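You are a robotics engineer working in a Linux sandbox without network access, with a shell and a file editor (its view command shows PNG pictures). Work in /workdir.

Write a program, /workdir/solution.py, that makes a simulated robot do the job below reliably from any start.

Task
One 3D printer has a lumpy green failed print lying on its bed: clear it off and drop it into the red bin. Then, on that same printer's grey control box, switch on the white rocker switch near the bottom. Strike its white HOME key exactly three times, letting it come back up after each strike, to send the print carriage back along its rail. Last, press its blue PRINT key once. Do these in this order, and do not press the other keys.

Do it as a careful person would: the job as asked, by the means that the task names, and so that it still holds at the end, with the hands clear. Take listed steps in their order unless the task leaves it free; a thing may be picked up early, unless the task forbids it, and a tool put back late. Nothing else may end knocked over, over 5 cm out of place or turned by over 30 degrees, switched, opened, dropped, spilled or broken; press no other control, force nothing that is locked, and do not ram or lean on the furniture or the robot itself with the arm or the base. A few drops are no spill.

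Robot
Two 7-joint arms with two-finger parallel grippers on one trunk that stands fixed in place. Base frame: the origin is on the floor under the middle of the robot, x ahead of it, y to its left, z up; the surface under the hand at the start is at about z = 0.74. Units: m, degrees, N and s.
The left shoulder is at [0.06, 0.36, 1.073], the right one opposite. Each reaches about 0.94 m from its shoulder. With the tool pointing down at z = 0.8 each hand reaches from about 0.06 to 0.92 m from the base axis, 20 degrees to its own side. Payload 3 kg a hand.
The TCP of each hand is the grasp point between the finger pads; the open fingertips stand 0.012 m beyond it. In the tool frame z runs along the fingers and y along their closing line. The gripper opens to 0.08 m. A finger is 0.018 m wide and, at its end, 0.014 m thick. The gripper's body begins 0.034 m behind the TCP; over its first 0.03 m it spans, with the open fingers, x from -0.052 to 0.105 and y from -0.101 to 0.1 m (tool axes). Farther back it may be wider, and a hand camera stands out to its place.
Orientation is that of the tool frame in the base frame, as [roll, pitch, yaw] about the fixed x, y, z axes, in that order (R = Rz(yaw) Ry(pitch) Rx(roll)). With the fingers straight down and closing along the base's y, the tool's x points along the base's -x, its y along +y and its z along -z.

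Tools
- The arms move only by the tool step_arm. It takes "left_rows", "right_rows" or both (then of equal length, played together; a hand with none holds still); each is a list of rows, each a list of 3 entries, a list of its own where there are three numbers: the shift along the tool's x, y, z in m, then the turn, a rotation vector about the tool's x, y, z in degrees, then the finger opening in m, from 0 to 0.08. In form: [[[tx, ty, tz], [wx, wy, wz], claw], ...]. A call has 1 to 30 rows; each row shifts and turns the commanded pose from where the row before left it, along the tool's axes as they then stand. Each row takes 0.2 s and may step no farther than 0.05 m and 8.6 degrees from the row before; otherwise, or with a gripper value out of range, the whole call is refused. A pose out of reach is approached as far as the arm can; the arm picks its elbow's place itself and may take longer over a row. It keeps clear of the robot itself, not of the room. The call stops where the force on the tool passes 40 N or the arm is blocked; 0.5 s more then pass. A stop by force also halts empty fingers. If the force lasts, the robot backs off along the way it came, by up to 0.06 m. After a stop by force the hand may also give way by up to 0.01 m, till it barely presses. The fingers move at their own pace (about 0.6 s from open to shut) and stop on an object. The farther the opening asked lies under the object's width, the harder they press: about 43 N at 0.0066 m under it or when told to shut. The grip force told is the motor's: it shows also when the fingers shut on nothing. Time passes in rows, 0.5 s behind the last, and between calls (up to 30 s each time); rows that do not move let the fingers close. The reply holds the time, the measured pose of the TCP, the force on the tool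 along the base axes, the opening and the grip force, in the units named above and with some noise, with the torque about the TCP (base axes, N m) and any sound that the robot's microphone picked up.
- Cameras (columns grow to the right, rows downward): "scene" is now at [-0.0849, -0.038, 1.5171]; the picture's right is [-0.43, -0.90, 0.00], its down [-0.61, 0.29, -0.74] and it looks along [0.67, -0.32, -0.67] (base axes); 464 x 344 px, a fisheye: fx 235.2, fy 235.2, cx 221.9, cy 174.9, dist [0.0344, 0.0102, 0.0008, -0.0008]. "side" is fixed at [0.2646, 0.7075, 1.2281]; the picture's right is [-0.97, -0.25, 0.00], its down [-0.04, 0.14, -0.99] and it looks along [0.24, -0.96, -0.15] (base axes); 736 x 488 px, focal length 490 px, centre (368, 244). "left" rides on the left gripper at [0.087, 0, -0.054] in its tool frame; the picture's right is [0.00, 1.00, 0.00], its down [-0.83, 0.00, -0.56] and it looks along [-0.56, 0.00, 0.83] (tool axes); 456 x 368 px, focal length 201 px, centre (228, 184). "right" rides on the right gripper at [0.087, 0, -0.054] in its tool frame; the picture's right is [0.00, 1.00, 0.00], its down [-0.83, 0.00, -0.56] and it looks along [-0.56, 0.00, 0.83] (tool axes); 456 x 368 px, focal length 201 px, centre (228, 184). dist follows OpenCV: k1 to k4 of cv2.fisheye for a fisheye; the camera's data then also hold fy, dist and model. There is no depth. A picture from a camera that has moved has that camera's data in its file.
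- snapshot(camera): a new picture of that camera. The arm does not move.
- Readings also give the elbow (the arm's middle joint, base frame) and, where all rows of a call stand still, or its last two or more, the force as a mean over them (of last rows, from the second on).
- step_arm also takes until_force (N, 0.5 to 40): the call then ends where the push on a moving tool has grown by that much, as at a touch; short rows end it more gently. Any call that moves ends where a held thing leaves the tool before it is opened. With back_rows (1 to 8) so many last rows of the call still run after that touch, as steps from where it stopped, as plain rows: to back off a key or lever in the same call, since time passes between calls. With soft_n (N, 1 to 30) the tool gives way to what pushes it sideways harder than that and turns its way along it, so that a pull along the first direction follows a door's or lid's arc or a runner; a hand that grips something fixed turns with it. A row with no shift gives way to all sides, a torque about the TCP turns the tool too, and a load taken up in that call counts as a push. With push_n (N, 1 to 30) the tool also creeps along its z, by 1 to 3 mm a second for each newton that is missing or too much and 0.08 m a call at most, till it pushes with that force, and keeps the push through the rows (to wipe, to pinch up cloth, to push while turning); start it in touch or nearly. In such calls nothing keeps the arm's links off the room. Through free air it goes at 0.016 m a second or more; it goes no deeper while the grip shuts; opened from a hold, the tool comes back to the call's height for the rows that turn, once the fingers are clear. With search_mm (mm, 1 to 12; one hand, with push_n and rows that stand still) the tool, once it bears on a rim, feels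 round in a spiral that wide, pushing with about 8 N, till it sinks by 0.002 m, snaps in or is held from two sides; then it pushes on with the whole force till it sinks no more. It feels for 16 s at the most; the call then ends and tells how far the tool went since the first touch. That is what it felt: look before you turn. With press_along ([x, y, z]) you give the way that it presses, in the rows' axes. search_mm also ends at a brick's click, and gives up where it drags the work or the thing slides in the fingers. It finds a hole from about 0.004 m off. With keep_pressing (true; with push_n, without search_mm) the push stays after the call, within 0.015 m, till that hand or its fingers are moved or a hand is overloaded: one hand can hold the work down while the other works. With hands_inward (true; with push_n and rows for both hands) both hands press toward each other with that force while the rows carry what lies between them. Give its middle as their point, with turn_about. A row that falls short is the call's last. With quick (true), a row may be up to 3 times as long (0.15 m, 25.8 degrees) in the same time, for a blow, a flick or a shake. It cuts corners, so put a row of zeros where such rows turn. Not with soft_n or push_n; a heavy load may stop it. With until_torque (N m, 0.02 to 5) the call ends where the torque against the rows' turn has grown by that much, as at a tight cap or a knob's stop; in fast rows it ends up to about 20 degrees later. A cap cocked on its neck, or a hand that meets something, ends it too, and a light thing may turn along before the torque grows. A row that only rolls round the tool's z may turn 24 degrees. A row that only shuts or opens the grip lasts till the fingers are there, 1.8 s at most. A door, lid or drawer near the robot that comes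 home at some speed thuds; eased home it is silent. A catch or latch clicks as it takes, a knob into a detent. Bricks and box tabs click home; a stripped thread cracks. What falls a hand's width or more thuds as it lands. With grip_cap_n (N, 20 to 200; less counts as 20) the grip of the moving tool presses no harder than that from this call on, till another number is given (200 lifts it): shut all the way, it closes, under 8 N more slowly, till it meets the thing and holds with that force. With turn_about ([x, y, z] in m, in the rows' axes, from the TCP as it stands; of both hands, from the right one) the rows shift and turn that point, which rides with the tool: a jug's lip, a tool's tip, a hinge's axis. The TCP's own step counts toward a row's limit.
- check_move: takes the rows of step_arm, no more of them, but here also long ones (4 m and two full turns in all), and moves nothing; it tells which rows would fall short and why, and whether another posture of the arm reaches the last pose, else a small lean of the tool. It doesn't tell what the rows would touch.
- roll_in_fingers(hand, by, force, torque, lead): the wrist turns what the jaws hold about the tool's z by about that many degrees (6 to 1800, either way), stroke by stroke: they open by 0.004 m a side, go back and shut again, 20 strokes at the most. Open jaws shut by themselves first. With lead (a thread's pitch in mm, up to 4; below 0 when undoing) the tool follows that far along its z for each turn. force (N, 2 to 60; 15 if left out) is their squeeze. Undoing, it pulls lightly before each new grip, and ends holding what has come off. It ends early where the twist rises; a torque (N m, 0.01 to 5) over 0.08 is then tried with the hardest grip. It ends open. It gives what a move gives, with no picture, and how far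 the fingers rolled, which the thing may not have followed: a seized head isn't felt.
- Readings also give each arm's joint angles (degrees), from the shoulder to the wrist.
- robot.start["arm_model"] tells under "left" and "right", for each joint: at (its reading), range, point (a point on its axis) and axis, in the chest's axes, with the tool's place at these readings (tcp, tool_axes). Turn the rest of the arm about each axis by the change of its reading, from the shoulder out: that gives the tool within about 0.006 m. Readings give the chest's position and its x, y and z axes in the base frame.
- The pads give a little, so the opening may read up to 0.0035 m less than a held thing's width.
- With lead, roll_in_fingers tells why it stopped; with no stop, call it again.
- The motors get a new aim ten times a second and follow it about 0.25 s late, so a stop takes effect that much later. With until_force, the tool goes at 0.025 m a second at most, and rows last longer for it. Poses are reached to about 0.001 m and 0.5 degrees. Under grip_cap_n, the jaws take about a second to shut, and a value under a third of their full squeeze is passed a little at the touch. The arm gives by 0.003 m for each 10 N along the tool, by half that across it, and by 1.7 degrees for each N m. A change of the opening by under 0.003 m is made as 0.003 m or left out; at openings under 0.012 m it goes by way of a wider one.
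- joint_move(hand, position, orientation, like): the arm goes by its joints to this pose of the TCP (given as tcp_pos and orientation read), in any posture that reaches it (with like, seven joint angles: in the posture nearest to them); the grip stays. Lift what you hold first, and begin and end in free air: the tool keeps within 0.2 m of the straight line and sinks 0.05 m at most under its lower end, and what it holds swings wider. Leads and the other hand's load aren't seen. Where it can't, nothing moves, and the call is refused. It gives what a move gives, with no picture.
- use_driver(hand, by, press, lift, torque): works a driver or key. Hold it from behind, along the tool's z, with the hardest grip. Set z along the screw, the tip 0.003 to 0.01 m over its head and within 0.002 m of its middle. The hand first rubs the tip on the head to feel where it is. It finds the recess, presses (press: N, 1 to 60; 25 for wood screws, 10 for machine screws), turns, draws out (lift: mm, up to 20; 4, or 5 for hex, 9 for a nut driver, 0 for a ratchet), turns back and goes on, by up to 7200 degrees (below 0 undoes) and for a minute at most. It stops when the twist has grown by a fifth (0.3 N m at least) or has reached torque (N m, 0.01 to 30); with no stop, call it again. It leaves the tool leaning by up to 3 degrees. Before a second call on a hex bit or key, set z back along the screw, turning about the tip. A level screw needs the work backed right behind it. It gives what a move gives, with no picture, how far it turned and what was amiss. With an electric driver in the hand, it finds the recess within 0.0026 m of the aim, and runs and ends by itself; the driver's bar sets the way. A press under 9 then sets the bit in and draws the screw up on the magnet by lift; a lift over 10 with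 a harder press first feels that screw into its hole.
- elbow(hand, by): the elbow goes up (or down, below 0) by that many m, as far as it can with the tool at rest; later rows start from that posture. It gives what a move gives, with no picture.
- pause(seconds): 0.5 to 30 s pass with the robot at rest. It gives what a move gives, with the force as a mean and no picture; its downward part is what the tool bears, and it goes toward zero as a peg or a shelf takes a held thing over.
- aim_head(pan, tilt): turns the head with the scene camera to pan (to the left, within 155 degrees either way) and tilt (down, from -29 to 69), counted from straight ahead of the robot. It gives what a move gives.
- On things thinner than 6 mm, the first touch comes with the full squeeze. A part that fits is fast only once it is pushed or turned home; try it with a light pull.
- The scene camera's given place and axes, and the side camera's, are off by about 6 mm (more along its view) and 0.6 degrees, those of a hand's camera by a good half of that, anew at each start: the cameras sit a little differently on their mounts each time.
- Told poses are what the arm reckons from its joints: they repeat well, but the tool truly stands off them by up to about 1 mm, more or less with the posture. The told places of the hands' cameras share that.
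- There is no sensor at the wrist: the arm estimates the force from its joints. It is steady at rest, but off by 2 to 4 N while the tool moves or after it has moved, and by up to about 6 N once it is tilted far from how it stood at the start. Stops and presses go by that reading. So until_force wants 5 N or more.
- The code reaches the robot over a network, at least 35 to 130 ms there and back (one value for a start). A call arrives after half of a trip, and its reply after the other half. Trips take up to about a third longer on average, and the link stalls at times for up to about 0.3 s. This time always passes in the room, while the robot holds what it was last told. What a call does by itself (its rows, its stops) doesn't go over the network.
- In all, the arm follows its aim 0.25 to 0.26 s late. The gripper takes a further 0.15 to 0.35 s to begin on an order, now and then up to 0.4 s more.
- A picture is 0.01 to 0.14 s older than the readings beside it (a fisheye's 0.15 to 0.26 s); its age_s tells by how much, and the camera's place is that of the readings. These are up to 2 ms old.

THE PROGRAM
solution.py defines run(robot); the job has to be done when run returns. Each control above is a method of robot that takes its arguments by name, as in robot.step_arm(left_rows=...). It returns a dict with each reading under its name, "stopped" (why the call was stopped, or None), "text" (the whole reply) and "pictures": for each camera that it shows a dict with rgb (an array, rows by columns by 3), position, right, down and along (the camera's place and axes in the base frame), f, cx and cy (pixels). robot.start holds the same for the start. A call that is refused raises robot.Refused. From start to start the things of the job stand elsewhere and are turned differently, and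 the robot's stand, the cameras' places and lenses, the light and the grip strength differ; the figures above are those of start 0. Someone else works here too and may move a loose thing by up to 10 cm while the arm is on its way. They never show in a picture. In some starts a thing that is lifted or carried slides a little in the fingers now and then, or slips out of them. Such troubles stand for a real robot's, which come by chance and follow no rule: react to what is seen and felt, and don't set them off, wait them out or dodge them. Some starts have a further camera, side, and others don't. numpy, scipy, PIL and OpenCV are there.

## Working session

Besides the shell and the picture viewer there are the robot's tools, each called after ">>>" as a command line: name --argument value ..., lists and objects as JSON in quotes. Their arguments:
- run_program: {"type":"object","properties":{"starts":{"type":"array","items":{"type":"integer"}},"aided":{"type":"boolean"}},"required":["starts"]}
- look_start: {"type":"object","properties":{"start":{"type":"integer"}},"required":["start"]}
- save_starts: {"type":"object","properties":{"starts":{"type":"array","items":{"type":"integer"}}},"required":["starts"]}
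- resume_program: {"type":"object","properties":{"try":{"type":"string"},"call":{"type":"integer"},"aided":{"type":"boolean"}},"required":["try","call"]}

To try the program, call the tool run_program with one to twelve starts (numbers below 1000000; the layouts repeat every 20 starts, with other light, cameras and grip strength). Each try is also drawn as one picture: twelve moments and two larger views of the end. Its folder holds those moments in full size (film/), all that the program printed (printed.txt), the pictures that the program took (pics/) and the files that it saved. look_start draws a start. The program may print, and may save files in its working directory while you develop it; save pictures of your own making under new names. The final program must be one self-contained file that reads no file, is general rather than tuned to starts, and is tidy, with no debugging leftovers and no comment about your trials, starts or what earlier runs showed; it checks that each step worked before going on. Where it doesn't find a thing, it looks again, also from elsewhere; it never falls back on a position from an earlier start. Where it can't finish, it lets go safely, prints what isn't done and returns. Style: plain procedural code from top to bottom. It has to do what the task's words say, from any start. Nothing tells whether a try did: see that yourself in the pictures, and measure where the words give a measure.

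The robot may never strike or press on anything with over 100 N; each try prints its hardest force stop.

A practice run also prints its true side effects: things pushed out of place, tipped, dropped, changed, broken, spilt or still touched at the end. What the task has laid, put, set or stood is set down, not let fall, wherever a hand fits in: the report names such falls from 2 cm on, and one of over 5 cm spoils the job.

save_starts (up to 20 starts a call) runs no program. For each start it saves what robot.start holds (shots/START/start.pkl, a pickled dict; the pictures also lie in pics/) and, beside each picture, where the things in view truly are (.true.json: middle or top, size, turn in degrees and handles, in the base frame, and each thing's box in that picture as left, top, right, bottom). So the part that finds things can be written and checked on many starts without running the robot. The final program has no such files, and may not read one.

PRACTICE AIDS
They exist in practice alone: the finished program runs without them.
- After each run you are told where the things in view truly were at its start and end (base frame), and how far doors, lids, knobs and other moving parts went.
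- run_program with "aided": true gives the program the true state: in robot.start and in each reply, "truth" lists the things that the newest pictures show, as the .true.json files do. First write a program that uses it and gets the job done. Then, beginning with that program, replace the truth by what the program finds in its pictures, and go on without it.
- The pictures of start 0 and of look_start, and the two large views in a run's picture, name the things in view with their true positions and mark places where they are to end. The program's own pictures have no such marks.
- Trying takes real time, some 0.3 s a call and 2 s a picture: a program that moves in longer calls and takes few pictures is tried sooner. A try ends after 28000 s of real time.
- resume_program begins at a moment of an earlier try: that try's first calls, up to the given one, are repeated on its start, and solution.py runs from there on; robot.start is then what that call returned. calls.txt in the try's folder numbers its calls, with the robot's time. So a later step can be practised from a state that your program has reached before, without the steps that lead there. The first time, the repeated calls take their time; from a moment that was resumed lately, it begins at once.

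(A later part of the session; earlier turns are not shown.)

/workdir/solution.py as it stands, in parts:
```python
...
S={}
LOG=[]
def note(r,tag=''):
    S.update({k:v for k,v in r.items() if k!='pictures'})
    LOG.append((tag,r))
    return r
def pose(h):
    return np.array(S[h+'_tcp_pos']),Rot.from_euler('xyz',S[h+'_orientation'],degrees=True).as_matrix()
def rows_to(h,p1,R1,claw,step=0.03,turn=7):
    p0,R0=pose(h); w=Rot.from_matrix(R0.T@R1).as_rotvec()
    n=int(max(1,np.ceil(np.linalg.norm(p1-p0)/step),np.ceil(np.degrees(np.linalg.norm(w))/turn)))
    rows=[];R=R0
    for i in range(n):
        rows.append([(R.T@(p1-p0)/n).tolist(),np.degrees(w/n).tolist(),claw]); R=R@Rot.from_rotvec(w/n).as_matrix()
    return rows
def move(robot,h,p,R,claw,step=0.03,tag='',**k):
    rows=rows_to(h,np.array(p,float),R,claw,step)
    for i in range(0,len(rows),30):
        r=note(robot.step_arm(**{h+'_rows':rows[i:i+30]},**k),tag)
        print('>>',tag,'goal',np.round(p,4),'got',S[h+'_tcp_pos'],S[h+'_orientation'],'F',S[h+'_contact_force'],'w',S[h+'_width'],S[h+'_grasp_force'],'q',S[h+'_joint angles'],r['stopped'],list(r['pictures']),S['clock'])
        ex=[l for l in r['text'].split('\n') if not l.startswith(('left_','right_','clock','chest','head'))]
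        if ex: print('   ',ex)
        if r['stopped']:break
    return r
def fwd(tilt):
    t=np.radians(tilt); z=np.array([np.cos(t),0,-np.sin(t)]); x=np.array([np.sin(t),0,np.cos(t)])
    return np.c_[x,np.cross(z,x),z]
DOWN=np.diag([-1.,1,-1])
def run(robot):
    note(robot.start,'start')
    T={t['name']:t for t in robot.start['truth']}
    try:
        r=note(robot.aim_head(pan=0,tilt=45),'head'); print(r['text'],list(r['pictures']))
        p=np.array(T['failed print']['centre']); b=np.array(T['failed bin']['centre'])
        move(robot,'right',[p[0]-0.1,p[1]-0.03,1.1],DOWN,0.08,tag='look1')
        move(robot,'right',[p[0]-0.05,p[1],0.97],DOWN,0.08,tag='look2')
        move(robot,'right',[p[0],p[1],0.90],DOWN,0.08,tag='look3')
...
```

View /workdir/runs/002_start0/film.png

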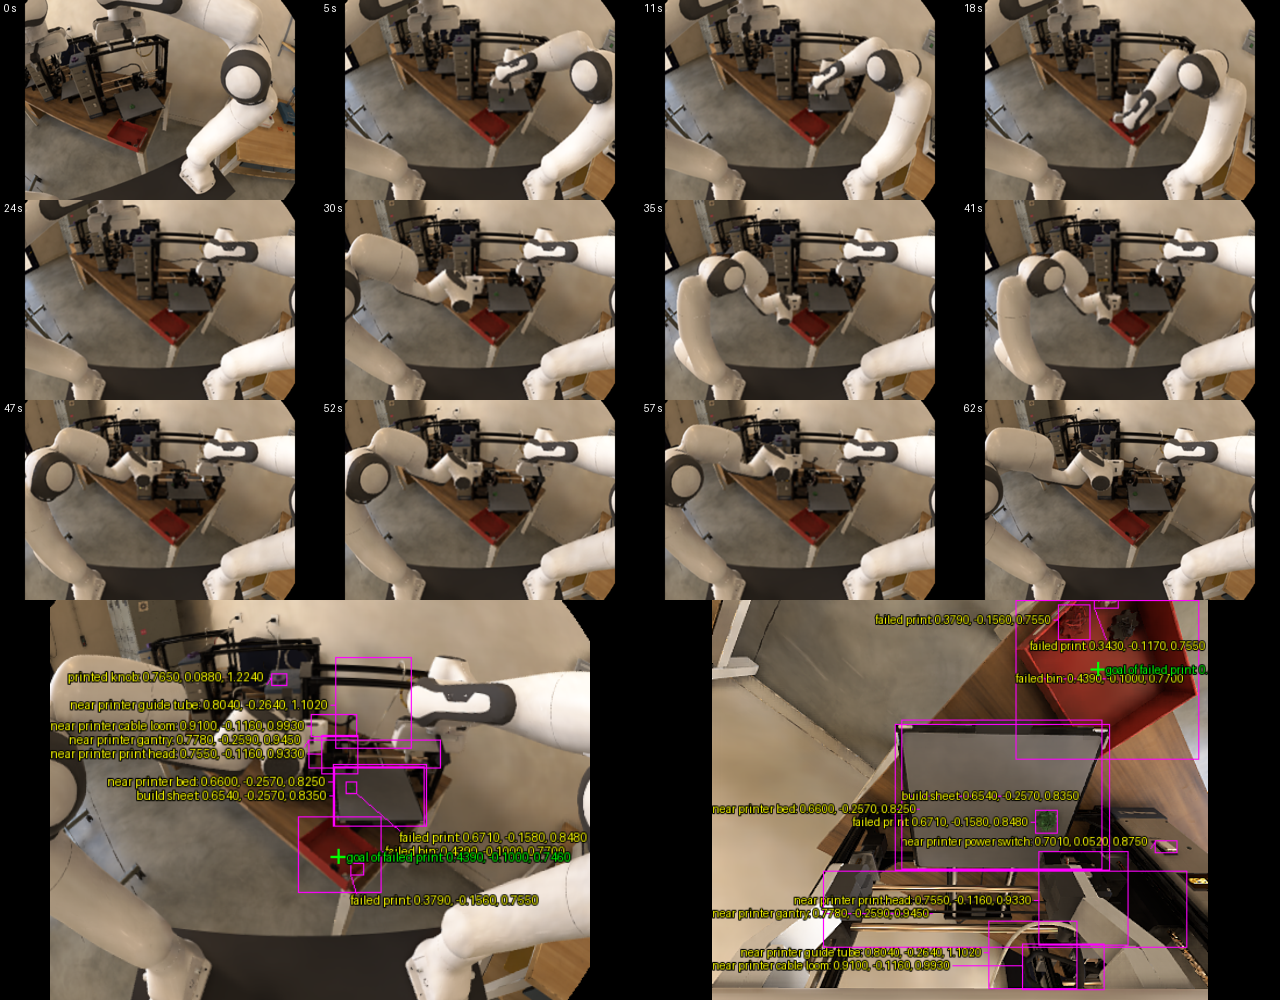

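```bash
cd /workdir; cat runs/002_start0/calls.txt | cut -c1-150; python3 - <<'E'
import pickle
L=pickle.load(open('runs/002_start0/log.pkl','rb'))
for tag,r in L:
    T=r.get('truth',[])
    print(tag,r['clock'],[(t['name'][-11:],t.get('now',t['centre'])) for t in T if any(k in t['name'] for k in('failed print','home','switch','head','bed','gantry'))][:7])
print(L[-1][1].keys()); print(L[-1][1]['text'][-300:])
print(L[-3][1].keys())
E
```

```text
1 1.4 s aim_head
2 3.8 s step_arm
3 5.5 s step_arm
4 6.7 s step_arm
5 8.4 s step_arm
6 9.7 s step_arm
7 10.9 s step_arm
8 13.5 s step_arm
9 18.0 s step_arm
10 19.3 s step_arm
11 21.1 s step_arm
12 23.8 s step_arm
13 27.3 s joint_move
14 29.5 s step_arm
15 31.7 s step_arm
16 33.9 s step_arm
17 35.3 s step_arm
18 36.6 s step_arm
19 39.8 s step_arm
20 41.3 s step_arm
21 43.5 s step_arm
22 44.5 s step_arm
23 47.0 s step_arm
24 47.8 s step_arm
25 47.9 s snapshot
26 48.8 s step_arm
27 51.2 s step_arm
28 52.0 s step_arm
29 52.1 s snapshot
30 53.1 s step_arm
31 55.1 s step_arm
32 56.0 s step_arm
33 56.1 s snapshot
34 57.1 s step_arm
35 60.4 s step_arm
36 61.6 s step_arm
37 61.8 s snapshot
start 0.0 [('ailed print', [0.604, -0.2, 0.848]), ('ower switch', -7.0), ('home button', -0.0)]
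head 1.4 [('ailed print', [0.604, -0.2, 0.848]), ('ower switch', -7.0), ('home button', -0.0)]
look1 3.8 [('ailed print', [0.604, -0.2, 0.848]), ('ower switch', -7.0), ('home button', -0.0), (' print head', 0.2), ('nter gantry', -0.0), ('printer bed', -0.0), ('ailed print', [0.379, -0.156, 0.755])]
look2 5.5 [('ailed print', [0.604, -0.2, 0.848]), ('ower switch', -7.0), ('home button', -0.0), ('printer bed', -0.0), ('nter gantry', -0.0), (' print head', 0.2), ('ailed print', [0.379, -0.156, 0.755])]
look3 6.7 [('ailed print', [0.645, -0.179, 0.848]), ('ower switch', -7.0), ('home button', -0.0), ('printer bed', 0.0), ('nter gantry', -0.0), (' print head', 0.2), ('ailed print', [0.379, -0.156, 0.755])]
down 8.4 [('ailed print', [0.667, -0.167, 0.848]), ('ower switch', -7.0), ('home button', -0.0), ('printer bed', 0.0), ('nter gantry', -0.0), (' print head', 0.2), ('ailed print', [0.379, -0.156, 0.755])]
grip 9.7 [('ailed print', [0.667, -0.167, 0.848]), ('ower switch', -7.0), ('home button', -0.0), ('printer bed', 0.0), ('nter gantry', -0.0), (' print head', 0.2), ('ailed print', [0.379, -0.156, 0.755])]
lift 10.9 [('ailed print', [0.667, -0.167, 0.848]), ('ower switch', -7.0), ('home button', -0.0), ('printer bed', 0.0), ('nter gantry', -0.0), (' print head', 0.2), ('ailed print', [0.379, -0.156, 0.755])]
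carry 13.5 [('ailed print', [0.667, -0.167, 0.848]), ('ower switch', -7.0), ('home button', -0.0), ('ailed print', [0.384, -0.082, 0.755]), ('ailed print', [0.379, -0.156, 0.755]), ('ailed print', [0.343, -0.117, 0.755]), ('printer bed', 0.0)]
lower 18.0 [('ailed print', [0.667, -0.167, 0.848]), ('ower switch', -7.0), ('home button', -0.0), ('ailed print', [0.384, -0.082, 0.755]), ('ailed print', [0.379, -0.156, 0.755]), ('ailed print', [0.343, -0.117, 0.755]), ('printer bed', 0.0)]
open 19.3 [('ailed print', [0.667, -0.167, 0.848]), ('ower switch', -7.0), ('home button', -0.0), ('ailed print', [0.384, -0.082, 0.755]), ('ailed print', [0.379, -0.156, 0.755]), ('ailed print', [0.343, -0.117, 0.755]), ('printer bed', 0.0)]
up 21.1 [('ailed print', [0.667, -0.167, 0.848]), ('ower switch', -7.0), ('home button', -0.0), ('ailed print', [0.384, -0.082, 0.755]), ('ailed print', [0.379, -0.156, 0.755]), ('ailed print', [0.343, -0.117, 0.755]), ('printer bed', 0.0)]
park 23.8 [('ailed print', [0.667, -0.167, 0.848]), ('ower switch', -7.0), ('home button', -0.0), (' print head', 0.2), ('nter gantry', -0.0), ('printer bed', 0.0), ('ailed print', [0.379, -0.156, 0.755])]
flip 27.3 [('ailed print', [0.667, -0.167, 0.848]), ('ower switch', -7.0), ('home button', -0.0), (' print head', 0.2), ('nter gantry', -0.0), ('printer bed', 0.0), ('ailed print', [0.379, -0.156, 0.755])]
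panel1 29.5 [('ailed print', [0.667, -0.167, 0.848]), ('ower switch', -7.0), ('home button', -0.0), (' print head', 0.2), ('nter gantry', -0.0), ('printer bed', 0.0), ('ailed print', [0.384, -0.082, 0.755])]
panel2 31.7 [('ailed print', [0.667, -0.167, 0.848]), ('ower switch', -7.0), ('home button', -0.0), (' print head', 0.2), ('nter gantry', -0.0), ('printer bed', 0.0), ('ailed print', [0.379, -0.156, 0.755])]
panel3 33.9 [('ailed print', [0.667, -0.167, 0.848]), ('ower switch', -7.0), ('home button', -0.0), ('ailed print', [0.384, -0.082, 0.755]), (' print head', 0.2), ('ailed print', [0.343, -0.117, 0.755]), ('ailed print', [0.379, -0.156, 0.755])]
panel4 35.3 [('ailed print', [0.667, -0.167, 0.848]), ('ower switch', -7.0), ('home button', -0.0), (' print head', 0.2), ('ailed print', [0.384, -0.082, 0.755]), ('printer bed', 0.0), ('nter gantry', -0.0)]
panel5 36.6 [('ailed print', [0.667, -0.167, 0.848]), ('ower switch', -7.0), ('home button', -0.0), (' print head', 0.2), ('printer bed', 0.0), ('nter gantry', -0.0), ('ailed print', [0.384, -0.082, 0.755])]
rock 39.8 [('ailed print', [0.667, -0.167, 0.848]), ('ower switch', 7.0), ('home button', -0.0), (' print head', 0.2), ('printer bed', 0.0), ('nter gantry', -0.0), ('ailed print', [0.384, -0.082, 0.755])]
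panel6 41.3 [('ailed print', [0.667, -0.167, 0.848]), ('ower switch', 7.0), ('home button', -0.0), (' print head', 0.2), ('ailed print', [0.384, -0.082, 0.755]), ('printer bed', 0.0), ('nter gantry', -0.0)]
key0 43.5 [('ailed print', [0.667, -0.167, 0.848]), ('ower switch', 7.0), ('home button', -0.0), (' print head', 0.2), ('nter gantry', -0.0), ('printer bed', 0.0), ('ailed print', [0.379, -0.156, 0.755])]
key1 44.5 [('ailed print', [0.667, -0.167, 0.848]), ('ower switch', 7.0), ('home button', -0.0), (' print head', 0.2), ('nter gantry', -0.0), ('printer bed', 0.0), ('ailed print', [0.379, -0.156, 0.755])]
press 47.0 [('ailed print', [0.78, -0.159, 0.848]), ('ower switch', 7.0), ('home button', 0.0024), (' print head', 0.0878), ('nter gantry', -0.0198), ('printer bed', 0.1148), ('ailed print', [0.379, -0.156, 0.755])]
key2 47.8 [('ailed print', [0.855, -0.16, 0.848]), ('ower switch', 7.0), ('home button', -0.0), (' print head', -0.0038), ('nter gantry', -0.0198), ('ailed print', [0.379, -0.156, 0.755]), ('ailed print', [0.343, -0.117, 0.755])]Traceback (most recent call last):
  File "<stdin>", line 5, in <module>
KeyError: 'clock'
```

```bash
cd /workdir; python3 - <<'E'
s=open('solution.py').read()
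head=s[:s.index('def run(robot)')]
head=head.replace("""        print('>>',tag,'goal'""","""        if VERB: print('>>',tag,'goal'""").replace("if ex: print","if ex and VERB: print").replace("S={}","S={}\nVERB=False")
head+='''
def snap(robot,cam,tag):
    r=robot.snapshot(camera=cam); LOG.append((tag,r)); return r
def heard(r):
    return ' '.join(l[7:] for l in r['text'].split('\\n') if l.startswith('heard'))
def now(r,name):
    return [t.get('now') for t in r.get('truth',[]) if name in t['name']]
def eul(R): return Rot.from_matrix(R).as_euler('xyz',degrees=True).tolist()
'''
open('head.py','w').write(head)
E
cat head.py > solution.py; cat >> solution.py <<'E'
def run(robot):
    note(robot.start,'start')
    T={t['name']:t for t in robot.start['truth']}
    try:
        k=np.array(T['near printer home button']['handles'][0]); s=np.array(T['near printer power switch']['handles'][0])
        R=fwd(10)
        r=note(robot.joint_move(hand='left',position=[k[0]-0.2,k[1]+0.05,1.15],orientation=eul(R),like=[14,-5,11,135,-135,40,-30]),'flip')
        snap(robot,'left','p0')
        move(robot,'left',k+[-0.15,0.0,-0.02],R,0.08,tag='panel1');snap(robot,'left','p1')
        move(robot,'left',k+[-0.06,0.0,0],R,0.08,tag='panel2');snap(robot,'left','p2')
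        move(robot,'left',s+[-0.15,0.0,0.05],R,0.08,tag='panel3');snap(robot,'left','p3')
        move(robot,'left',s+[-0.04,0.0,0],R,0.08,tag='panel4');snap(robot,'left','p4')
        move(robot,'left',s+[-0.04,0.0,-0.005],R,0.0,tag='panel5')
        move(robot,'left',s+[-0.022,0.0,-0.005],R,0.0,tag='panel5');snap(robot,'left','p5')
        r=move(robot,'left',s+[0,0.0,-0.005],R,0.0,step=0.001,tag='rock',until_force=6);snap(robot,'left','p6');snap(robot,'side','p6')
        print('rock',heard(r),now(r,'switch'),S['left_tcp_pos'])
        move(robot,'left',s+[-0.04,0.0,0],R,0.08,tag='panel6');snap(robot,'left','p7')
        move(robot,'left',k+[-0.06,0.0,0],R,0.0,tag='key0')
        move(robot,'left',k+[-0.02,0.0,0],R,0.0,tag='key1')
        print('staircase')
        for i in range(16):
            r=note(robot.step_arm(left_rows=[[(R.T@[0.0008,0,0]).tolist(),[0,0,0],0.0]]+[[[0,0,0],[0,0,0],0.0]]*2))
            print(i,S['left_tcp_pos'],S['left_contact_force'],now(r,'home'),heard(r),r['stopped'])
            if r['stopped'] or S['left_contact_force'][0]<-14: break
        snap(robot,'left','p8');snap(robot,'side','p8')
        for name,R,claw,step,uf in (('t10 shut',fwd(10),0.0,0.002,8),('t0 shut',fwd(0),0.0,0.002,8),('t10 slow',fwd(10),0.0,0.001,5)):
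          print(name)
          for i in range(12):
            r0=move(robot,'left',k+[-0.02,0.0,0],R,claw,tag='key1')
            r=move(robot,'left',k+[-0.004,0.0,0],R,claw,step=step,tag='press',until_force=uf)
            a=(S['left_tcp_pos'],S['left_contact_force'],now(r,'home'),now(r,'printer bed'),(r['stopped'] or '')[15:70])
            r2=move(robot,'left',k+[-0.025,0.0,0],R,claw,tag='key2')
            print(i,a,'|',heard(r0),'|',heard(r),'|',heard(r2))
    finally:
        pickle.dump(LOG,open('log.pkl','wb'))
E
```

```text
(no output)
```

>>> run_program --starts '[0]' --aided true

```text
start 0: the program ran to its end; ended at 197 s after 146 calls; force stops 0; side effects: none; picture: runs/003_start0/film.png
truly, at the start (base frame, m): failed print middle [0.604, -0.2, 0.848], turned -45.0 degrees; failed bin middle [0.439, -0.1, 0.77], turned -47.0 degrees; near printer power switch middle [0.701, 0.052, 0.875], turned to -7.0 degrees (shut -7.0, open 7.0); near printer home button middle [0.703, 0.048, 1.1], slid to -0.0 (shut 0.0, open 0.003); near printer print button middle [0.703, 0.048, 1.15], slid to -0.0 (shut 0.0, open 0.003); printed knob middle [0.765, 0.088, 1.224], turned -70.0 degrees; near printer load button middle [0.703, 0.048, 1.05], slid to -0.0 (shut 0.0, open 0.003); near printer heat button middle [0.703, 0.048, 1.0], slid to -0.0 (shut 0.0, open 0.003)
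truly, at the end (base frame, m): failed print middle [0.606, -0.087, 0.755], turned -72.0 degrees; failed bin middle [0.439, -0.1, 0.77], turned -47.0 degrees; near printer power switch middle [0.701, 0.052, 0.875], turned to 7.0 degrees (shut -7.0, open 7.0); near printer home button middle [0.703, 0.048, 1.1], slid to -0.0 (shut 0.0, open 0.003); near printer print button middle [0.703, 0.048, 1.15], slid to -0.0 (shut 0.0, open 0.003); near printer load button middle [0.703, 0.048, 1.05], slid to -0.0 (shut 0.0, open 0.003); near printer heat button middle [0.703, 0.048, 1.0], slid to -0.0 (shut 0.0, open 0.003); printed knob middle [0.765, 0.088, 1.224], turned -70.0 degrees; near printer print head middle [0.755, -0.116, 0.933], slid to -0.0001 (shut 0.0, open 0.3); near printer cable loom middle [0.91, -0.116, 0.993]; near printer guide tube middle [0.804, -0.264, 1.102]; near printer gantry middle [0.778, -0.259, 0.945], slid to -0.0002 (shut 0.0, open 0.2); build sheet middle [0.655, -0.257, 0.835], turned -91.0 degrees; near printer bed middle [0.66, -0.257, 0.825], slid to 0.0009 (shut -0.01, open 0.2)
truly, parts that move: near printer power switch turns from -7 (shut) to 7 (open) degrees: -7 at the start, -7 to 7 on the way, 7 at the end; near printer home button slides from 0 (shut) to 3 (open) mm: -0 at the start, -0 to 3 on the way, -0 at the end; near printer print button slides from 0 (shut) to 3 (open) mm: -0 at the start, -0 to -0 on the way, -0 at the end; near printer load button slides from 0 (shut) to 3 (open) mm: -0 at the start, -0 to -0 on the way, -0 at the end; near printer heat button slides from 0 (shut) to 3 (open) mm: -0 at the start, -0 to -0 on the way, -0 at the end; near printer gantry slides from 0 (shut) to 200 (open) mm: -0 at the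 start, -19.9 to -0 on the way, -0.2 at the end; near printer bed slides from -10 (shut) to 200 (open) mm: -0 at the start, -0 to 189.9 on the way, 0.9 at the end; near printer print head slides from 0 (shut) to 300 (open) mm: 200 at the start, -29.2 to 200 on the way, -0.1 at the end
9], [0.0024], [0.1111], '9 (left hand): the force on the tool changed by as much') |  | click | 
7 ([0.6894, 0.0475, 1.0995], [-2.9, -1.1, 3.2], [0.0024], [0.1207], '9 (left hand): the force on the tool changed by as much') |  | click | 
8 ([0.6893, 0.0475, 1.1008], [-3.5, -0.3, 3.2], [0.0025], [0.1231], '9 (left hand): the force on the tool changed by as much') |  | click | 
9 ([0.6893, 0.0478, 1.0996], [-2.4, -2.0, 3.4], [0.0024], [0.1159], '9 (left hand): the force on the tool changed by as much') |  | click | 
10 ([0.6891, 0.0469, 1.1008], [-1.8, -1.7, 2.3], [0.0024], [0.1171], '9 (left hand): the force on the tool changed by as much') |  | click | 
11 ([0.6893, 0.048, 1.1006], [-3.4, -3.0, 2.9], [0.0024], [0.1147], '9 (left hand): the force on the tool changed by as much') |  | click | 
t10 slow
0 ([0.6878, 0.0471, 1.0998], [-1.9, -2.6, 1.9], [0.0024], [0.1459], '14 (left hand): the force on the tool changed by as muc') |  | click | 
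1 ([0.688, 0.0476, 1.0995], [-1.4, -0.2, 2.2], [0.0023], [0.1435], '14 (left hand): the force on the tool changed by as muc') |  | click | 
2 ([0.6878, 0.0475, 1.1001], [-4.1, -0.9, 2.5], [0.0024], [0.1219], '13 (left hand): the force on the tool changed by as muc') |  | click | 
3 ([0.6879, 0.0473, 1.0996], [-3.3, -2.4, 3.1], [0.0023], [0.1159], '13 (left hand): the force on the tool changed by as muc') |  | click | 
4 ([0.6879, 0.0479, 1.1], [-3.0, -1.2, 2.7], [0.0023], [0.1495], '14 (left hand): the force on the tool changed by as muc') |  | click | 
5 ([0.6878, 0.0475, 1.1002], [-2.7, -0.3, 2.1], [0.0023], [0.1075], '12 (left hand): the force on the tool changed by as muc') |  | click | 
6 ([0.6878, 0.0476, 1.0998], [-3.7, -0.9, 1.6], [0.0024], [0.1351], '15 (left hand): the force on the tool changed by as muc') |  | click | 
7 ([0.6874, 0.0482, 1.1009], [-1.8, -1.2, 2.5], [0.0018], [0.1051], '13 (left hand): the force on the tool changed by as muc') |  | click | 
8 ([0.6879, 0.0473, 1.1002], [-3.3, -1.1, 2.6], [0.0023], [0.0979], '11 (left hand): the force on the tool changed by as muc') |  | click | 
9 ([0.6879, 0.0481, 1.0999], [-3.6, -1.2, 2.2], [0.0024], [0.1387], '15 (left hand): the force on the tool changed by as muc') |  | click | 
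10 ([0.688, 0.0475, 1.1001], [-2.9, -0.3, 4.1], [0.0024], [0.1339], '14 (left hand): the force on the tool changed by as muc') |  | click | 
11 ([0.688, 0.0473, 1.0995], [-3.6, -2.3, 3.9], [0.0023], [0.0009], '13 (left hand): the force on the tool changed by as muc') |  | click |
```

```bash
cd /workdir; d=$(ls -d runs/* | tail -1); echo $d; cat $d/printed.txt; ls $d/pics
```

```text
runs/003_start0
rock click [7.0] [0.6854, 0.0518, 0.8601]
staircase
0 [0.6794, 0.0479, 1.1005] [-1.8, -0.9, 2.9] [-0.0]  None
1 [0.6803, 0.0474, 1.1005] [-2.8, -2.4, 3.6] [-0.0]  None
2 [0.6818, 0.0479, 1.1006] [-3.2, -3.0, 3.5] [-0.0]  None
3 [0.6817, 0.0479, 1.1006] [-3.2, -3.0, 3.6] [-0.0]  None
4 [0.6823, 0.0473, 1.1007] [-3.1, -2.8, 3.8] [-0.0]  None
5 [0.6841, 0.0478, 1.1005] [-2.3, -0.1, 2.3] [-0.0]  None
6 [0.6841, 0.0477, 1.1006] [-2.3, -0.1, 2.3] [-0.0]  None
7 [0.6849, 0.0472, 1.1005] [-1.7, 0.0, 2.3] [-0.0]  None
8 [0.6856, 0.0477, 1.1007] [-2.6, -1.7, 0.9] [0.0002]  None
9 [0.6866, 0.0477, 1.1007] [-2.6, -2.2, 1.4] [0.0011]  None
10 [0.687, 0.0477, 1.1007] [-3.1, -1.7, 1.4] [0.0015]  None
11 [0.6874, 0.0476, 1.1008] [-3.1, -2.6, 1.6] [0.002] click None
12 [0.6881, 0.0479, 1.1007] [-2.8, -2.6, 2.9] [0.0026]  None
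13 [0.6886, 0.0479, 1.1007] [-6.2, -1.1, 3.1] [0.003]  None
14 [0.6886, 0.0479, 1.1007] [-7.4, -0.7, 3.1] [0.003]  None
15 [0.6887, 0.0478, 1.1007] [-10.0, 0.8, 3.2] [0.003]  None
t10 shut
0 ([0.6877, 0.0472, 1.0991], [-2.1, -1.8, 2.6], [0.0024], [0.1504], '6 (left hand): the force on the tool changed by as much') |  | click | 
1 ([0.688, 0.0475, 1.1002], [-4.1, -0.2, 2.2], [0.0024], [0.1135], '9 (left hand): the force on the tool changed by as much') |  | click | 
2 ([0.6879, 0.0472, 1.0998], [-3.5, -2.4, 2.5], [0.0023], [0.001], '7 (left hand): the force on the tool changed by as much') |  | click | 
3 ([0.6877, 0.0477, 1.0999], [-2.7, 0.0, 2.3], [0.0024], [0.1195], '9 (left hand): the force on the tool changed by as much') |  | click | 
4 ([0.6878, 0.0476, 1.1003], [-2.8, -2.5, 3.1], [0.0024], [0.001], '8 (left hand): the force on the tool changed by as much') |  | click | 
5 ([0.6878, 0.0479, 1.1002], [-4.1, -0.2, 4.0], [0.0023], [0.1027], '8 (left hand): the force on the tool changed by as much') |  | click | 
6 ([0.6879, 0.0479, 1.1001], [-2.8, -1.6, 3.0], [0.0024], [0.001], '8 (left hand): the force on the tool changed by as much') |  | click | 
7 ([0.6877, 0.048, 1.0999], [-2.2, -1.7, 2.2], [0.0023], [0.1111], '8 (left hand): the force on the tool changed by as much') |  | click | 
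8 ([0.6878, 0.047, 1.0999], [-3.3, -1.5, 2.2], [0.0025], [0.001], '8 (left hand): the force on the tool changed by as much') |  | click | 
9 ([0.6879, 0.0477, 1.1003], [-2.9, -1.9, 1.9], [0.0024], [0.1291], '9 (left hand): the force on the tool changed by as much') |  | click | 
10 ([0.6881, 0.0476, 1.0998], [-4.8, -2.0, 2.1], [0.0025], [0.001], '9 (left hand): the force on the tool changed by as much') |  | click | 
11 ([0.6879, 0.0479, 1.0998], [-1.9, -0.6, 2.8], [0.0023], [0.1111], '8 (left hand): the force on the tool changed by as much') |  | click | 
t0 shut
0 ([0.6893, 0.0475, 1.1006], [-2.9, -0.4, 2.4], [0.0024], [0.1123], '9 (left hand): the force on the tool changed by as much') |  | click | 
1 ([0.689, 0.0476, 1.1007], [-5.0, -2.8, 3.2], [0.0024], [0.001], '8 (left hand): the force on the tool changed by as much') |  | click | 
2 ([0.6892, 0.0474, 1.1005], [-4.8, -2.5, 2.9], [0.0023], [0.0955], '8 (left hand): the force on the tool changed by as much') |  | click | 
3 ([0.6891, 0.0475, 1.101], [-2.9, -1.6, 4.2], [0.0024], [0.001], '8 (left hand): the force on the tool changed by as much') |  | click | 
4 ([0.6893, 0.0478, 1.1006], [-2.1, -1.3, 2.7], [0.0023], [0.1087], '8 (left hand): the force on the tool changed by as much') |  | click | 
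5 ([0.6891, 0.0474, 1.1004], [-3.9, -1.8, 3.1], [0.0024], [0.001], '9 (left hand): the force on the tool changed by as much') |  | click | 
6 ([0.6894, 0.0472, 1.1004], [-3.9, -1.3, 1.9], [0.0024], [0.1111], '9 (left hand): the force on the tool changed by as much') |  | click | 
7 ([0.6894, 0.0475, 1.0995], [-2.9, -1.1, 3.2], [0.0024], [0.1207], '9 (left hand): the force on the tool changed by as much') |  | click | 
8 ([0.6893, 0.0475, 1.1008], [-3.5, -0.3, 3.2], [0.0025], [0.1231], '9 (left hand): the force on the tool changed by as much') |  | click | 
9 ([0.6893, 0.0478, 1.0996], [-2.4, -2.0, 3.4], [0.0024], [0.1159], '9 (left hand): the force on the tool changed by as much') |  | click | 
10 ([0.6891, 0.0469, 1.1008], [-1.8, -1.7, 2.3], [0.0024], [0.1171], '9 (left hand): the force on the tool changed by as much') |  | click | 
11 ([0.6893, 0.048, 1.1006], [-3.4, -3.0, 2.9], [0.0024], [0.1147], '9 (left hand): the force on the tool changed by as much') |  | click | 
t10 slow
0 ([0.6878, 0.0471, 1.0998], [-1.9, -2.6, 1.9], [0.0024], [0.1459], '14 (left hand): the force on the tool changed by as muc') |  | click | 
1 ([0.688, 0.0476, 1.0995], [-1.4, -0.2, 2.2], [0.0023], [0.1435], '14 (left hand): the force on the tool changed by as muc') |  | click | 
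2 ([0.6878, 0.0475, 1.1001], [-4.1, -0.9, 2.5], [0.0024], [0.1219], '13 (left hand): the force on the tool changed by as muc') |  | click | 
3 ([0.6879, 0.0473, 1.0996], [-3.3, -2.4, 3.1], [0.0023], [0.1159], '13 (left hand): the force on the tool changed by as muc') |  | click | 
4 ([0.6879, 0.0479, 1.1], [-3.0, -1.2, 2.7], [0.0023], [0.1495], '14 (left hand): the force on the tool changed by as muc') |  | click | 
5 ([0.6878, 0.0475, 1.1002], [-2.7, -0.3, 2.1], [0.0023], [0.1075], '12 (left hand): the force on the tool changed by as muc') |  | click | 
6 ([0.6878, 0.0476, 1.0998], [-3.7, -0.9, 1.6], [0.0024], [0.1351], '15 (left hand): the force on the tool changed by as muc') |  | click | 
7 ([0.6874, 0.0482, 1.1009], [-1.8, -1.2, 2.5], [0.0018], [0.1051], '13 (left hand): the force on the tool changed by as muc') |  | click | 
8 ([0.6879, 0.0473, 1.1002], [-3.3, -1.1, 2.6], [0.0023], [0.0979], '11 (left hand): the force on the tool changed by as muc') |  | click | 
9 ([0.6879, 0.0481, 1.0999], [-3.6, -1.2, 2.2], [0.0024], [0.1387], '15 (left hand): the force on the tool changed by as muc') |  | click | 
10 ([0.688, 0.0475, 1.1001], [-2.9, -0.3, 4.1], [0.0024], [0.1339], '14 (left hand): the force on the tool changed by as muc') |  | click | 
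11 ([0.688, 0.0473, 1.0995], [-3.6, -2.3, 3.9], [0.0023], [0.0009], '13 (left hand): the force on the tool changed by as muc') |  | click | 
000_left.json
000_left.png
000_right.json
000_right.png
000_scene.json
000_scene.png
000_side.json
000_side.png
002_left.json
002_left.png
005_left.json
005_left.png
007_left.json
007_left.png
009_left.json
009_left.png
012_left.json
012_left.png
015_left.json
015_left.png
018_left.json
018_left.png
019_side.json
019_side.png
021_left.json
021_left.png
044_left.json
044_left.png
045_side.json
045_side.png
```

```bash
cd /workdir; cat > mo.py <<'E'
import cv2,numpy as np,sys
out=sys.argv[1]; n=int(sys.argv[2]); sc=float(sys.argv[3]); fs=sys.argv[4:]
ims=[]
for f in fs:
    im=cv2.resize(cv2.imread(f),(int(456*sc),int(368*sc)),interpolation=cv2.INTER_CUBIC)
    cv2.putText(im,f.replace('runs/','').replace('pics/','')[:-4],(5,15),0,0.5,(0,255,255),1); ims.append(im)
while len(ims)%n: ims.append(np.zeros_like(ims[0]))
cv2.imwrite(out,np.vstack([np.hstack(ims[i:i+n]) for i in range(0,len(ims),n)]))
E
p=runs/003_start0/pics; python3 mo.py v/a.png 3 1.35 $p/{002,005,007,009,012,015,018,021,044}_left.png
python3 - <<'E'
import pickle
L=pickle.load(open('runs/002_start0/log.pkl','rb'))
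for tag,r in L[22:]:
    T=r.get('truth',[])
    print(tag,r.get('clock'),r.get('left_wrist_torque'),[(t['name'][-11:],t.get('now',t['centre'])) for t in T if any(k in t['name'] for k in('home','print button','head','bed','gantry'))][:7])
print(L[-1][1].keys(), L[-1][1]['text']); print(L[-2][1].keys()); print(L[31][1].keys()); print(L[31][1]['text'])
E
```

```text
key1 44.5 [-0.17, 0.16, 0.29] [('home button', -0.0), ('rint button', -0.0), (' print head', 0.2), ('nter gantry', -0.0), ('printer bed', 0.0)]
press 47.0 [-0.18, 0.04, 0.4] [('home button', 0.0024), ('rint button', -0.0), (' print head', 0.0878), ('nter gantry', -0.0198), ('printer bed', 0.1148)]
key2 47.8 [-0.29, 0.54, 0.22] [('home button', -0.0), ('rint button', -0.0), (' print head', -0.0038), ('nter gantry', -0.0198)]
carr None None [('home button', -0.0), ('rint button', -0.0), (' print head', -0.015), ('nter gantry', -0.0198)]
key1 48.8 [-0.28, 0.25, 0.28] [('home button', -0.0), ('rint button', -0.0), (' print head', -0.0292), ('nter gantry', -0.0053)]
press 51.2 [-0.17, 0.15, 0.22] [('home button', 0.0026), ('rint button', -0.0), (' print head', -0.0001), ('nter gantry', -0.0002), ('printer bed', 0.001)]
key2 52.0 [-0.14, 0.27, 0.33] [('home button', -0.0), ('rint button', -0.0), (' print head', -0.0001), ('nter gantry', -0.0002), ('printer bed', 0.001)]
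carr None None [('home button', -0.0), ('rint button', -0.0), (' print head', -0.0001), ('nter gantry', -0.0002), ('printer bed', 0.001)]
key1 53.1 [-0.28, 0.08, 0.17] [('home button', -0.0), ('rint button', -0.0), (' print head', -0.0001), ('nter gantry', -0.0002), ('printer bed', 0.001)]
press 55.1 [-0.23, 0.39, 0.33] [('home button', 0.0008), ('rint button', -0.0), (' print head', -0.0071), ('nter gantry', -0.0002), ('printer bed', 0.0309)]
key2 56.0 [-0.25, 0.19, 0.42] [('home button', -0.0), ('rint button', -0.0), (' print head', -0.0001), ('nter gantry', -0.0002), ('printer bed', 0.0008)]
carr None None [('home button', -0.0), ('rint button', -0.0), (' print head', -0.0001), ('nter gantry', -0.0002), ('printer bed', 0.0008)]
key1 57.1 [-0.08, -0.01, 0.19] [('home button', -0.0), ('rint button', -0.0), (' print head', -0.0001), ('nter gantry', -0.0002), ('printer bed', 0.0008)]
press 60.4 [-0.26, 0.35, 0.41] [('home button', -0.0), ('rint button', 0.0026), (' print head', -0.0001), ('nter gantry', -0.0002), ('printer bed', 0.0008)]
key2 61.6 [-0.15, 0.28, 0.38] [('home button', -0.0), ('rint button', -0.0), (' print head', -0.0001), ('nter gantry', -0.0002), ('printer bed', 0.0008)]
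carr None None [('home button', -0.0), ('rint button', -0.0), (' print head', -0.0001), ('nter gantry', -0.0002), ('printer bed', 0.0008)]
dict_keys(['stopped', 'text', 'taken', 'truth', 'pictures']) taken
dict_keys(['stopped', 'text', 'clock', 'left_tcp_pos', 'left_orientation', 'left_contact_force', 'left_wrist_torque', 'left_width', 'left_grasp_force', 'left_joint angles', 'left_elbow', 'right_tcp_pos', 'right_orientation', 'right_contact_force', 'right_wrist_torque', 'right_width', 'right_grasp_force', 'right_joint angles', 'right_elbow', "left joints allow a turn about the tool's z of", 'chest position', 'chest axes', 'head pan, tilt', 'stops so far', 'truth', 'pictures'])
dict_keys(['stopped', 'text', 'clock', 'left_tcp_pos', 'left_orientation', 'left_contact_force', 'left_wrist_torque', 'left_width', 'left_grasp_force', 'left_joint angles', 'left_elbow', 'right_tcp_pos', 'right_orientation', 'right_contact_force', 'right_wrist_torque', 'right_width', 'right_grasp_force', 'right_joint angles', 'right_elbow', "left joints allow a turn about the tool's z of", 'chest position', 'chest axes', 'head pan, tilt', 'heard', 'stops so far', 'stopped in row 8 (left hand)', 'truth', 'pictures'])
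clock: 55.1
left_tcp_pos: [0.6879, 0.0481, 1.1001]
left_orientation: [179.9, -80.3, -0.1]
left_contact_force: [-3.7, -2.2, 4.1]
left_wrist_torque: [-0.23, 0.39, 0.33]
left_width: 0.0
left_grasp_force: 3.5
left_joint angles: [19.6, 12.3, 11.4, 114.9, -127.8, 39.9, -41.8]
left_elbow: [0.1931, 0.295, 1.3642]
right_tcp_pos: [0.5033, -0.3195, 1.1]
right_orientation: [-180.0, -0.1, -179.9]
right_contact_force: [0.2, 1.2, 0.5]
right_wrist_torque: [-0.18, -0.05, -0.04]
right_width: 0.0801
right_grasp_force: 0.0
right_joint angles: [10.6, -19.0, -5.0, 134.6, -1.8, 64.5, 6.5]
right_elbow: [0.036, -0.372, 1.399]
left joints allow a turn about the tool's z of: [170.0, -160.0]
chest position: [0.0001, 0.0, 1.073]
chest axes: [[1.0, 0.0, 0.0], [0.0, 1.0, 0.0], [0.0, 0.0, 1.0]]
head pan, tilt: [-0.1, 45.0]
heard: click, click
stops so far: 1, the hardest at 40 N
stopped in row 8 (left hand): the force on the tool passed its limit at 40 N (the readings are from after the stop); the commanded pose is now the measured one
```

View /workdir/v/a.png

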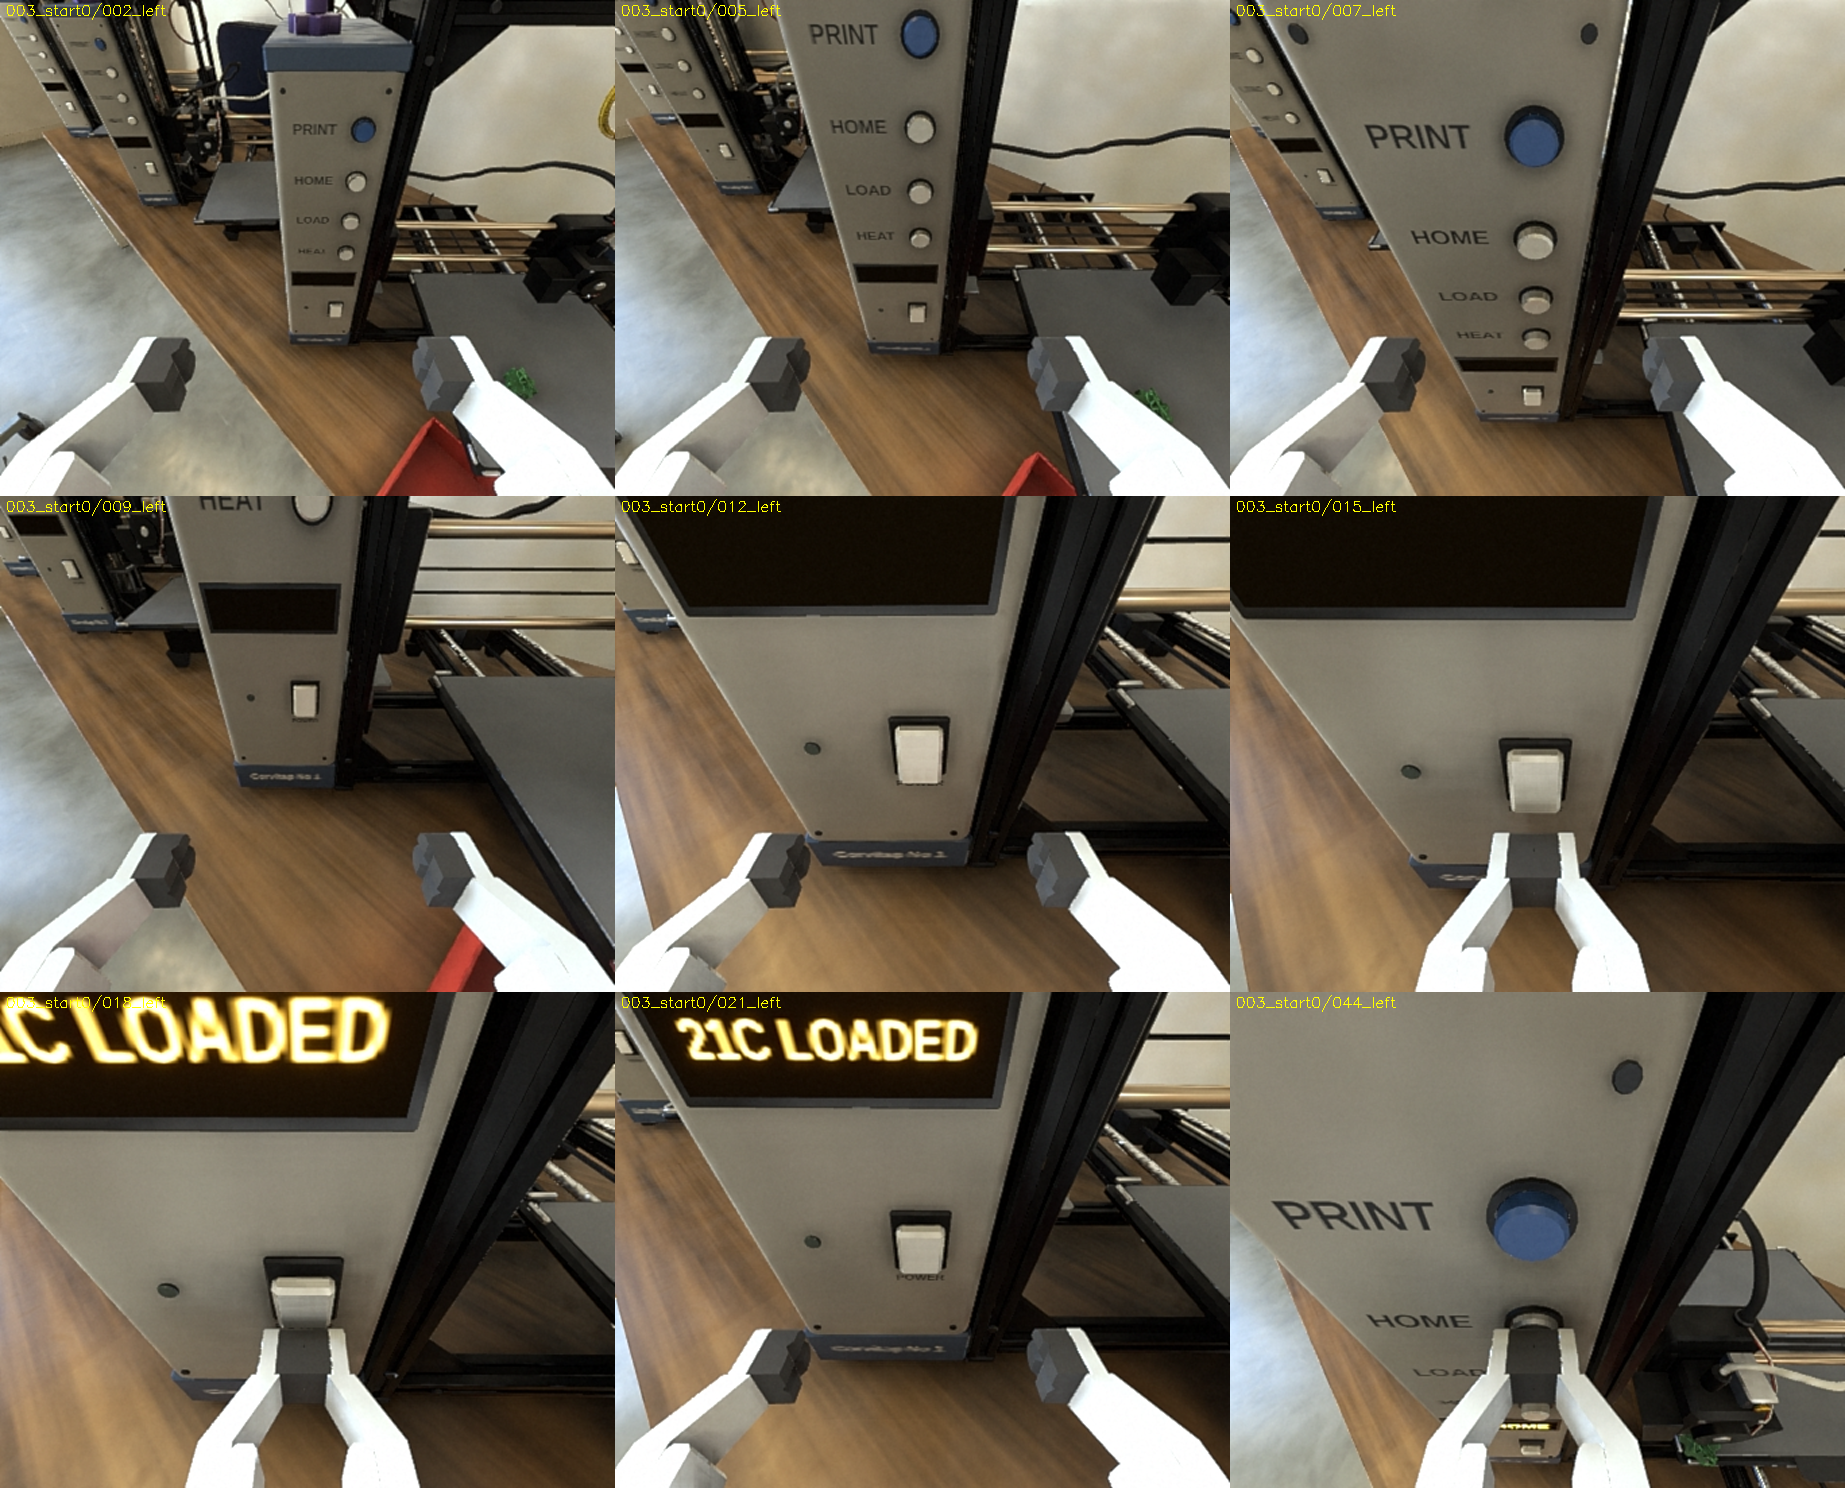

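```bash
cd /workdir; cat head.py > solution.py; cat >> solution.py <<'E'
def run(robot):
    note(robot.start,'start')
    k=np.array([0.699,0.048,1.1]); R=fwd(10)
    r=move(robot,'left',k+[0,0.0,0],R,0.0,step=0.002,tag='press',until_force=8)
    print(S['left_tcp_pos'],S['left_contact_force'],now(r,'home'),now(r,'printer bed'),r['stopped'],heard(r))
    snap(robot,'left','a')
    for i in range(4):
        r=note(robot.pause(seconds=0.5))
        print(S['left_tcp_pos'],S['left_contact_force'],now(r,'home'),now(r,'printer bed'),r['stopped'],heard(r))
    snap(robot,'left','a')
    r=move(robot,'left',k+[-0.03,0.0,0],R,0.0,tag='key2')
    print(S['left_tcp_pos'],S['left_contact_force'],now(r,'home'),now(r,'printer bed'),r['stopped'],heard(r))
E
```

```text
(no output)
```

>>> resume_program --try "002_start0" --call 30 --aided true

```text
start 0: the program ran to its end; ended at 61 s after 8 calls; force stops 1, the hardest at 40 N; side effects: none; picture: runs/004_start0/film.png
truly, at the start (base frame, m): failed print middle [0.604, -0.2, 0.848], turned -45.0 degrees; failed bin middle [0.439, -0.1, 0.77], turned -47.0 degrees; near printer power switch middle [0.701, 0.052, 0.875], turned to -7.0 degrees (shut -7.0, open 7.0); near printer home button middle [0.703, 0.048, 1.1], slid to -0.0 (shut 0.0, open 0.003); near printer print button middle [0.703, 0.048, 1.15], slid to -0.0 (shut 0.0, open 0.003); printed knob middle [0.765, 0.088, 1.224], turned -70.0 degrees; near printer load button middle [0.703, 0.048, 1.05], slid to -0.0 (shut 0.0, open 0.003); near printer heat button middle [0.703, 0.048, 1.0], slid to -0.0 (shut 0.0, open 0.003)
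truly, at the end (base frame, m): failed print middle [0.671, -0.158, 0.848], turned -57.0 degrees; failed bin middle [0.439, -0.1, 0.77], turned -47.0 degrees; near printer power switch middle [0.701, 0.052, 0.875], turned to 7.0 degrees (shut -7.0, open 7.0); near printer home button middle [0.703, 0.048, 1.1], slid to -0.0 (shut 0.0, open 0.003); near printer print button middle [0.703, 0.048, 1.15], slid to -0.0 (shut 0.0, open 0.003); near printer load button middle [0.703, 0.048, 1.05], slid to -0.0 (shut 0.0, open 0.003); near printer heat button middle [0.703, 0.048, 1.0], slid to -0.0 (shut 0.0, open 0.003); printed knob middle [0.765, 0.088, 1.224], turned -70.0 degrees; near printer print head middle [0.755, -0.116, 0.933], slid to -0.0001 (shut 0.0, open 0.3); near printer guide tube middle [0.804, -0.264, 1.102]; near printer cable loom middle [0.91, -0.116, 0.993]; build sheet middle [0.654, -0.257, 0.835], turned -90.0 degrees; near printer gantry middle [0.778, -0.259, 0.945], slid to -0.0002 (shut 0.0, open 0.2); near printer bed middle [0.66, -0.257, 0.825], slid to 0.0008 (shut -0.01, open 0.2); failed print middle [0.379, -0.156, 0.755], turned -45.0 degrees; failed print middle [0.343, -0.117, 0.755], turned -50.0 degrees
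truly, parts that move: near printer power switch turns from -7 (shut) to 7 (open) degrees: -7 at the start, -7 to 7 on the way, 7 at the end; near printer home button slides from 0 (shut) to 3 (open) mm: -0 at the start, -0 to 2.6 on the way, -0 at the end; near printer print button slides from 0 (shut) to 3 (open) mm: -0 at the start, -0 to -0 on the way, -0 at the end; near printer load button slides from 0 (shut) to 3 (open) mm: -0 at the start, -0 to -0 on the way, -0 at the end; near printer heat button slides from 0 (shut) to 3 (open) mm: -0 at the start, -0 to -0 on the way, -0 at the end; near printer print head slides from 0 (shut) to 300 (open) mm: 200 at the start, -29.2 to 200 on the way, -0.1 at the end; near printer gantry slides from 0 (shut) to 200 (open) mm: -0 at the start, -19.8 to -0 on the way, -0.2 at the end; near printer bed slides from -10 (shut) to 200 (open) mm: -0 at the start, -0 to 114.8 on the way, 0.8 at the end
[0.688, 0.048, 1.0999] [-3.7, -2.2, 4.1] [0.0008] [0.0309] stopped in row 8 (left hand): the force on the tool passed its limit at 40 N (the readings are from after the stop); the commanded pose is now the measured one click, click
[0.688, 0.0481, 1.1001] [-4.3, -2.1, 4.0] [0.0026] [0.0008] None click
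[0.688, 0.0481, 1.1001] [-4.3, -2.1, 4.0] [0.0026] [0.0008] None 
[0.688, 0.0481, 1.1001] [-4.3, -2.1, 4.0] [0.0026] [0.0008] None 
[0.688, 0.0481, 1.1001] [-4.2, -2.1, 4.1] [0.0026] [0.0008] None 
[0.6697, 0.0476, 1.0988] [-1.8, -1.6, 1.9] [-0.0] [0.0008] None
```

```bash
cd /workdir; cat head.py > solution.py; cat >> solution.py <<'E'
def run(robot):
    note(robot.start,'start')
    k=np.array([0.699,0.048,1.1]); rng=np.random.default_rng(0)
    out=[]
    for name,R,claw,off,N in (('t10 shut',fwd(10),0.0,0,200),):
      print(name)
      bad=0
      move(robot,'left',k+[-0.03,0.0,0],R,claw)
      for i in range(N):
        o=rng.uniform(-0.001,0.001,2)
        p0,R0=pose('left'); a=k+[-0.0165,o[0]+off,o[1]]
        rows=rows_to('left',a,R,claw)
        rows+=[[(R.T@[0.002,0,0]).tolist(),[0,0,0],claw]]*6+[[(R.T@[-0.007,0,0]).tolist(),[0,0,0],claw]]
        r=robot.step_arm(left_rows=rows,until_force=8,back_rows=1); S.update(r)
        h=heard(r)
        if h!='click' or '40 N' in (r['stopped'] or ''):
            bad+=1; print(i,o.round(4),S['left_tcp_pos'],S['left_orientation'],now(r,'home'),r['stopped'],'|',h)
            move(robot,'left',k+[-0.02,0.0,0],R,claw)
        elif i<3: print(r['stopped'],S['left_tcp_pos'],S['clock'])
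      print(name,'bad',bad,'of',N)
E
```

```text
(no output)
```

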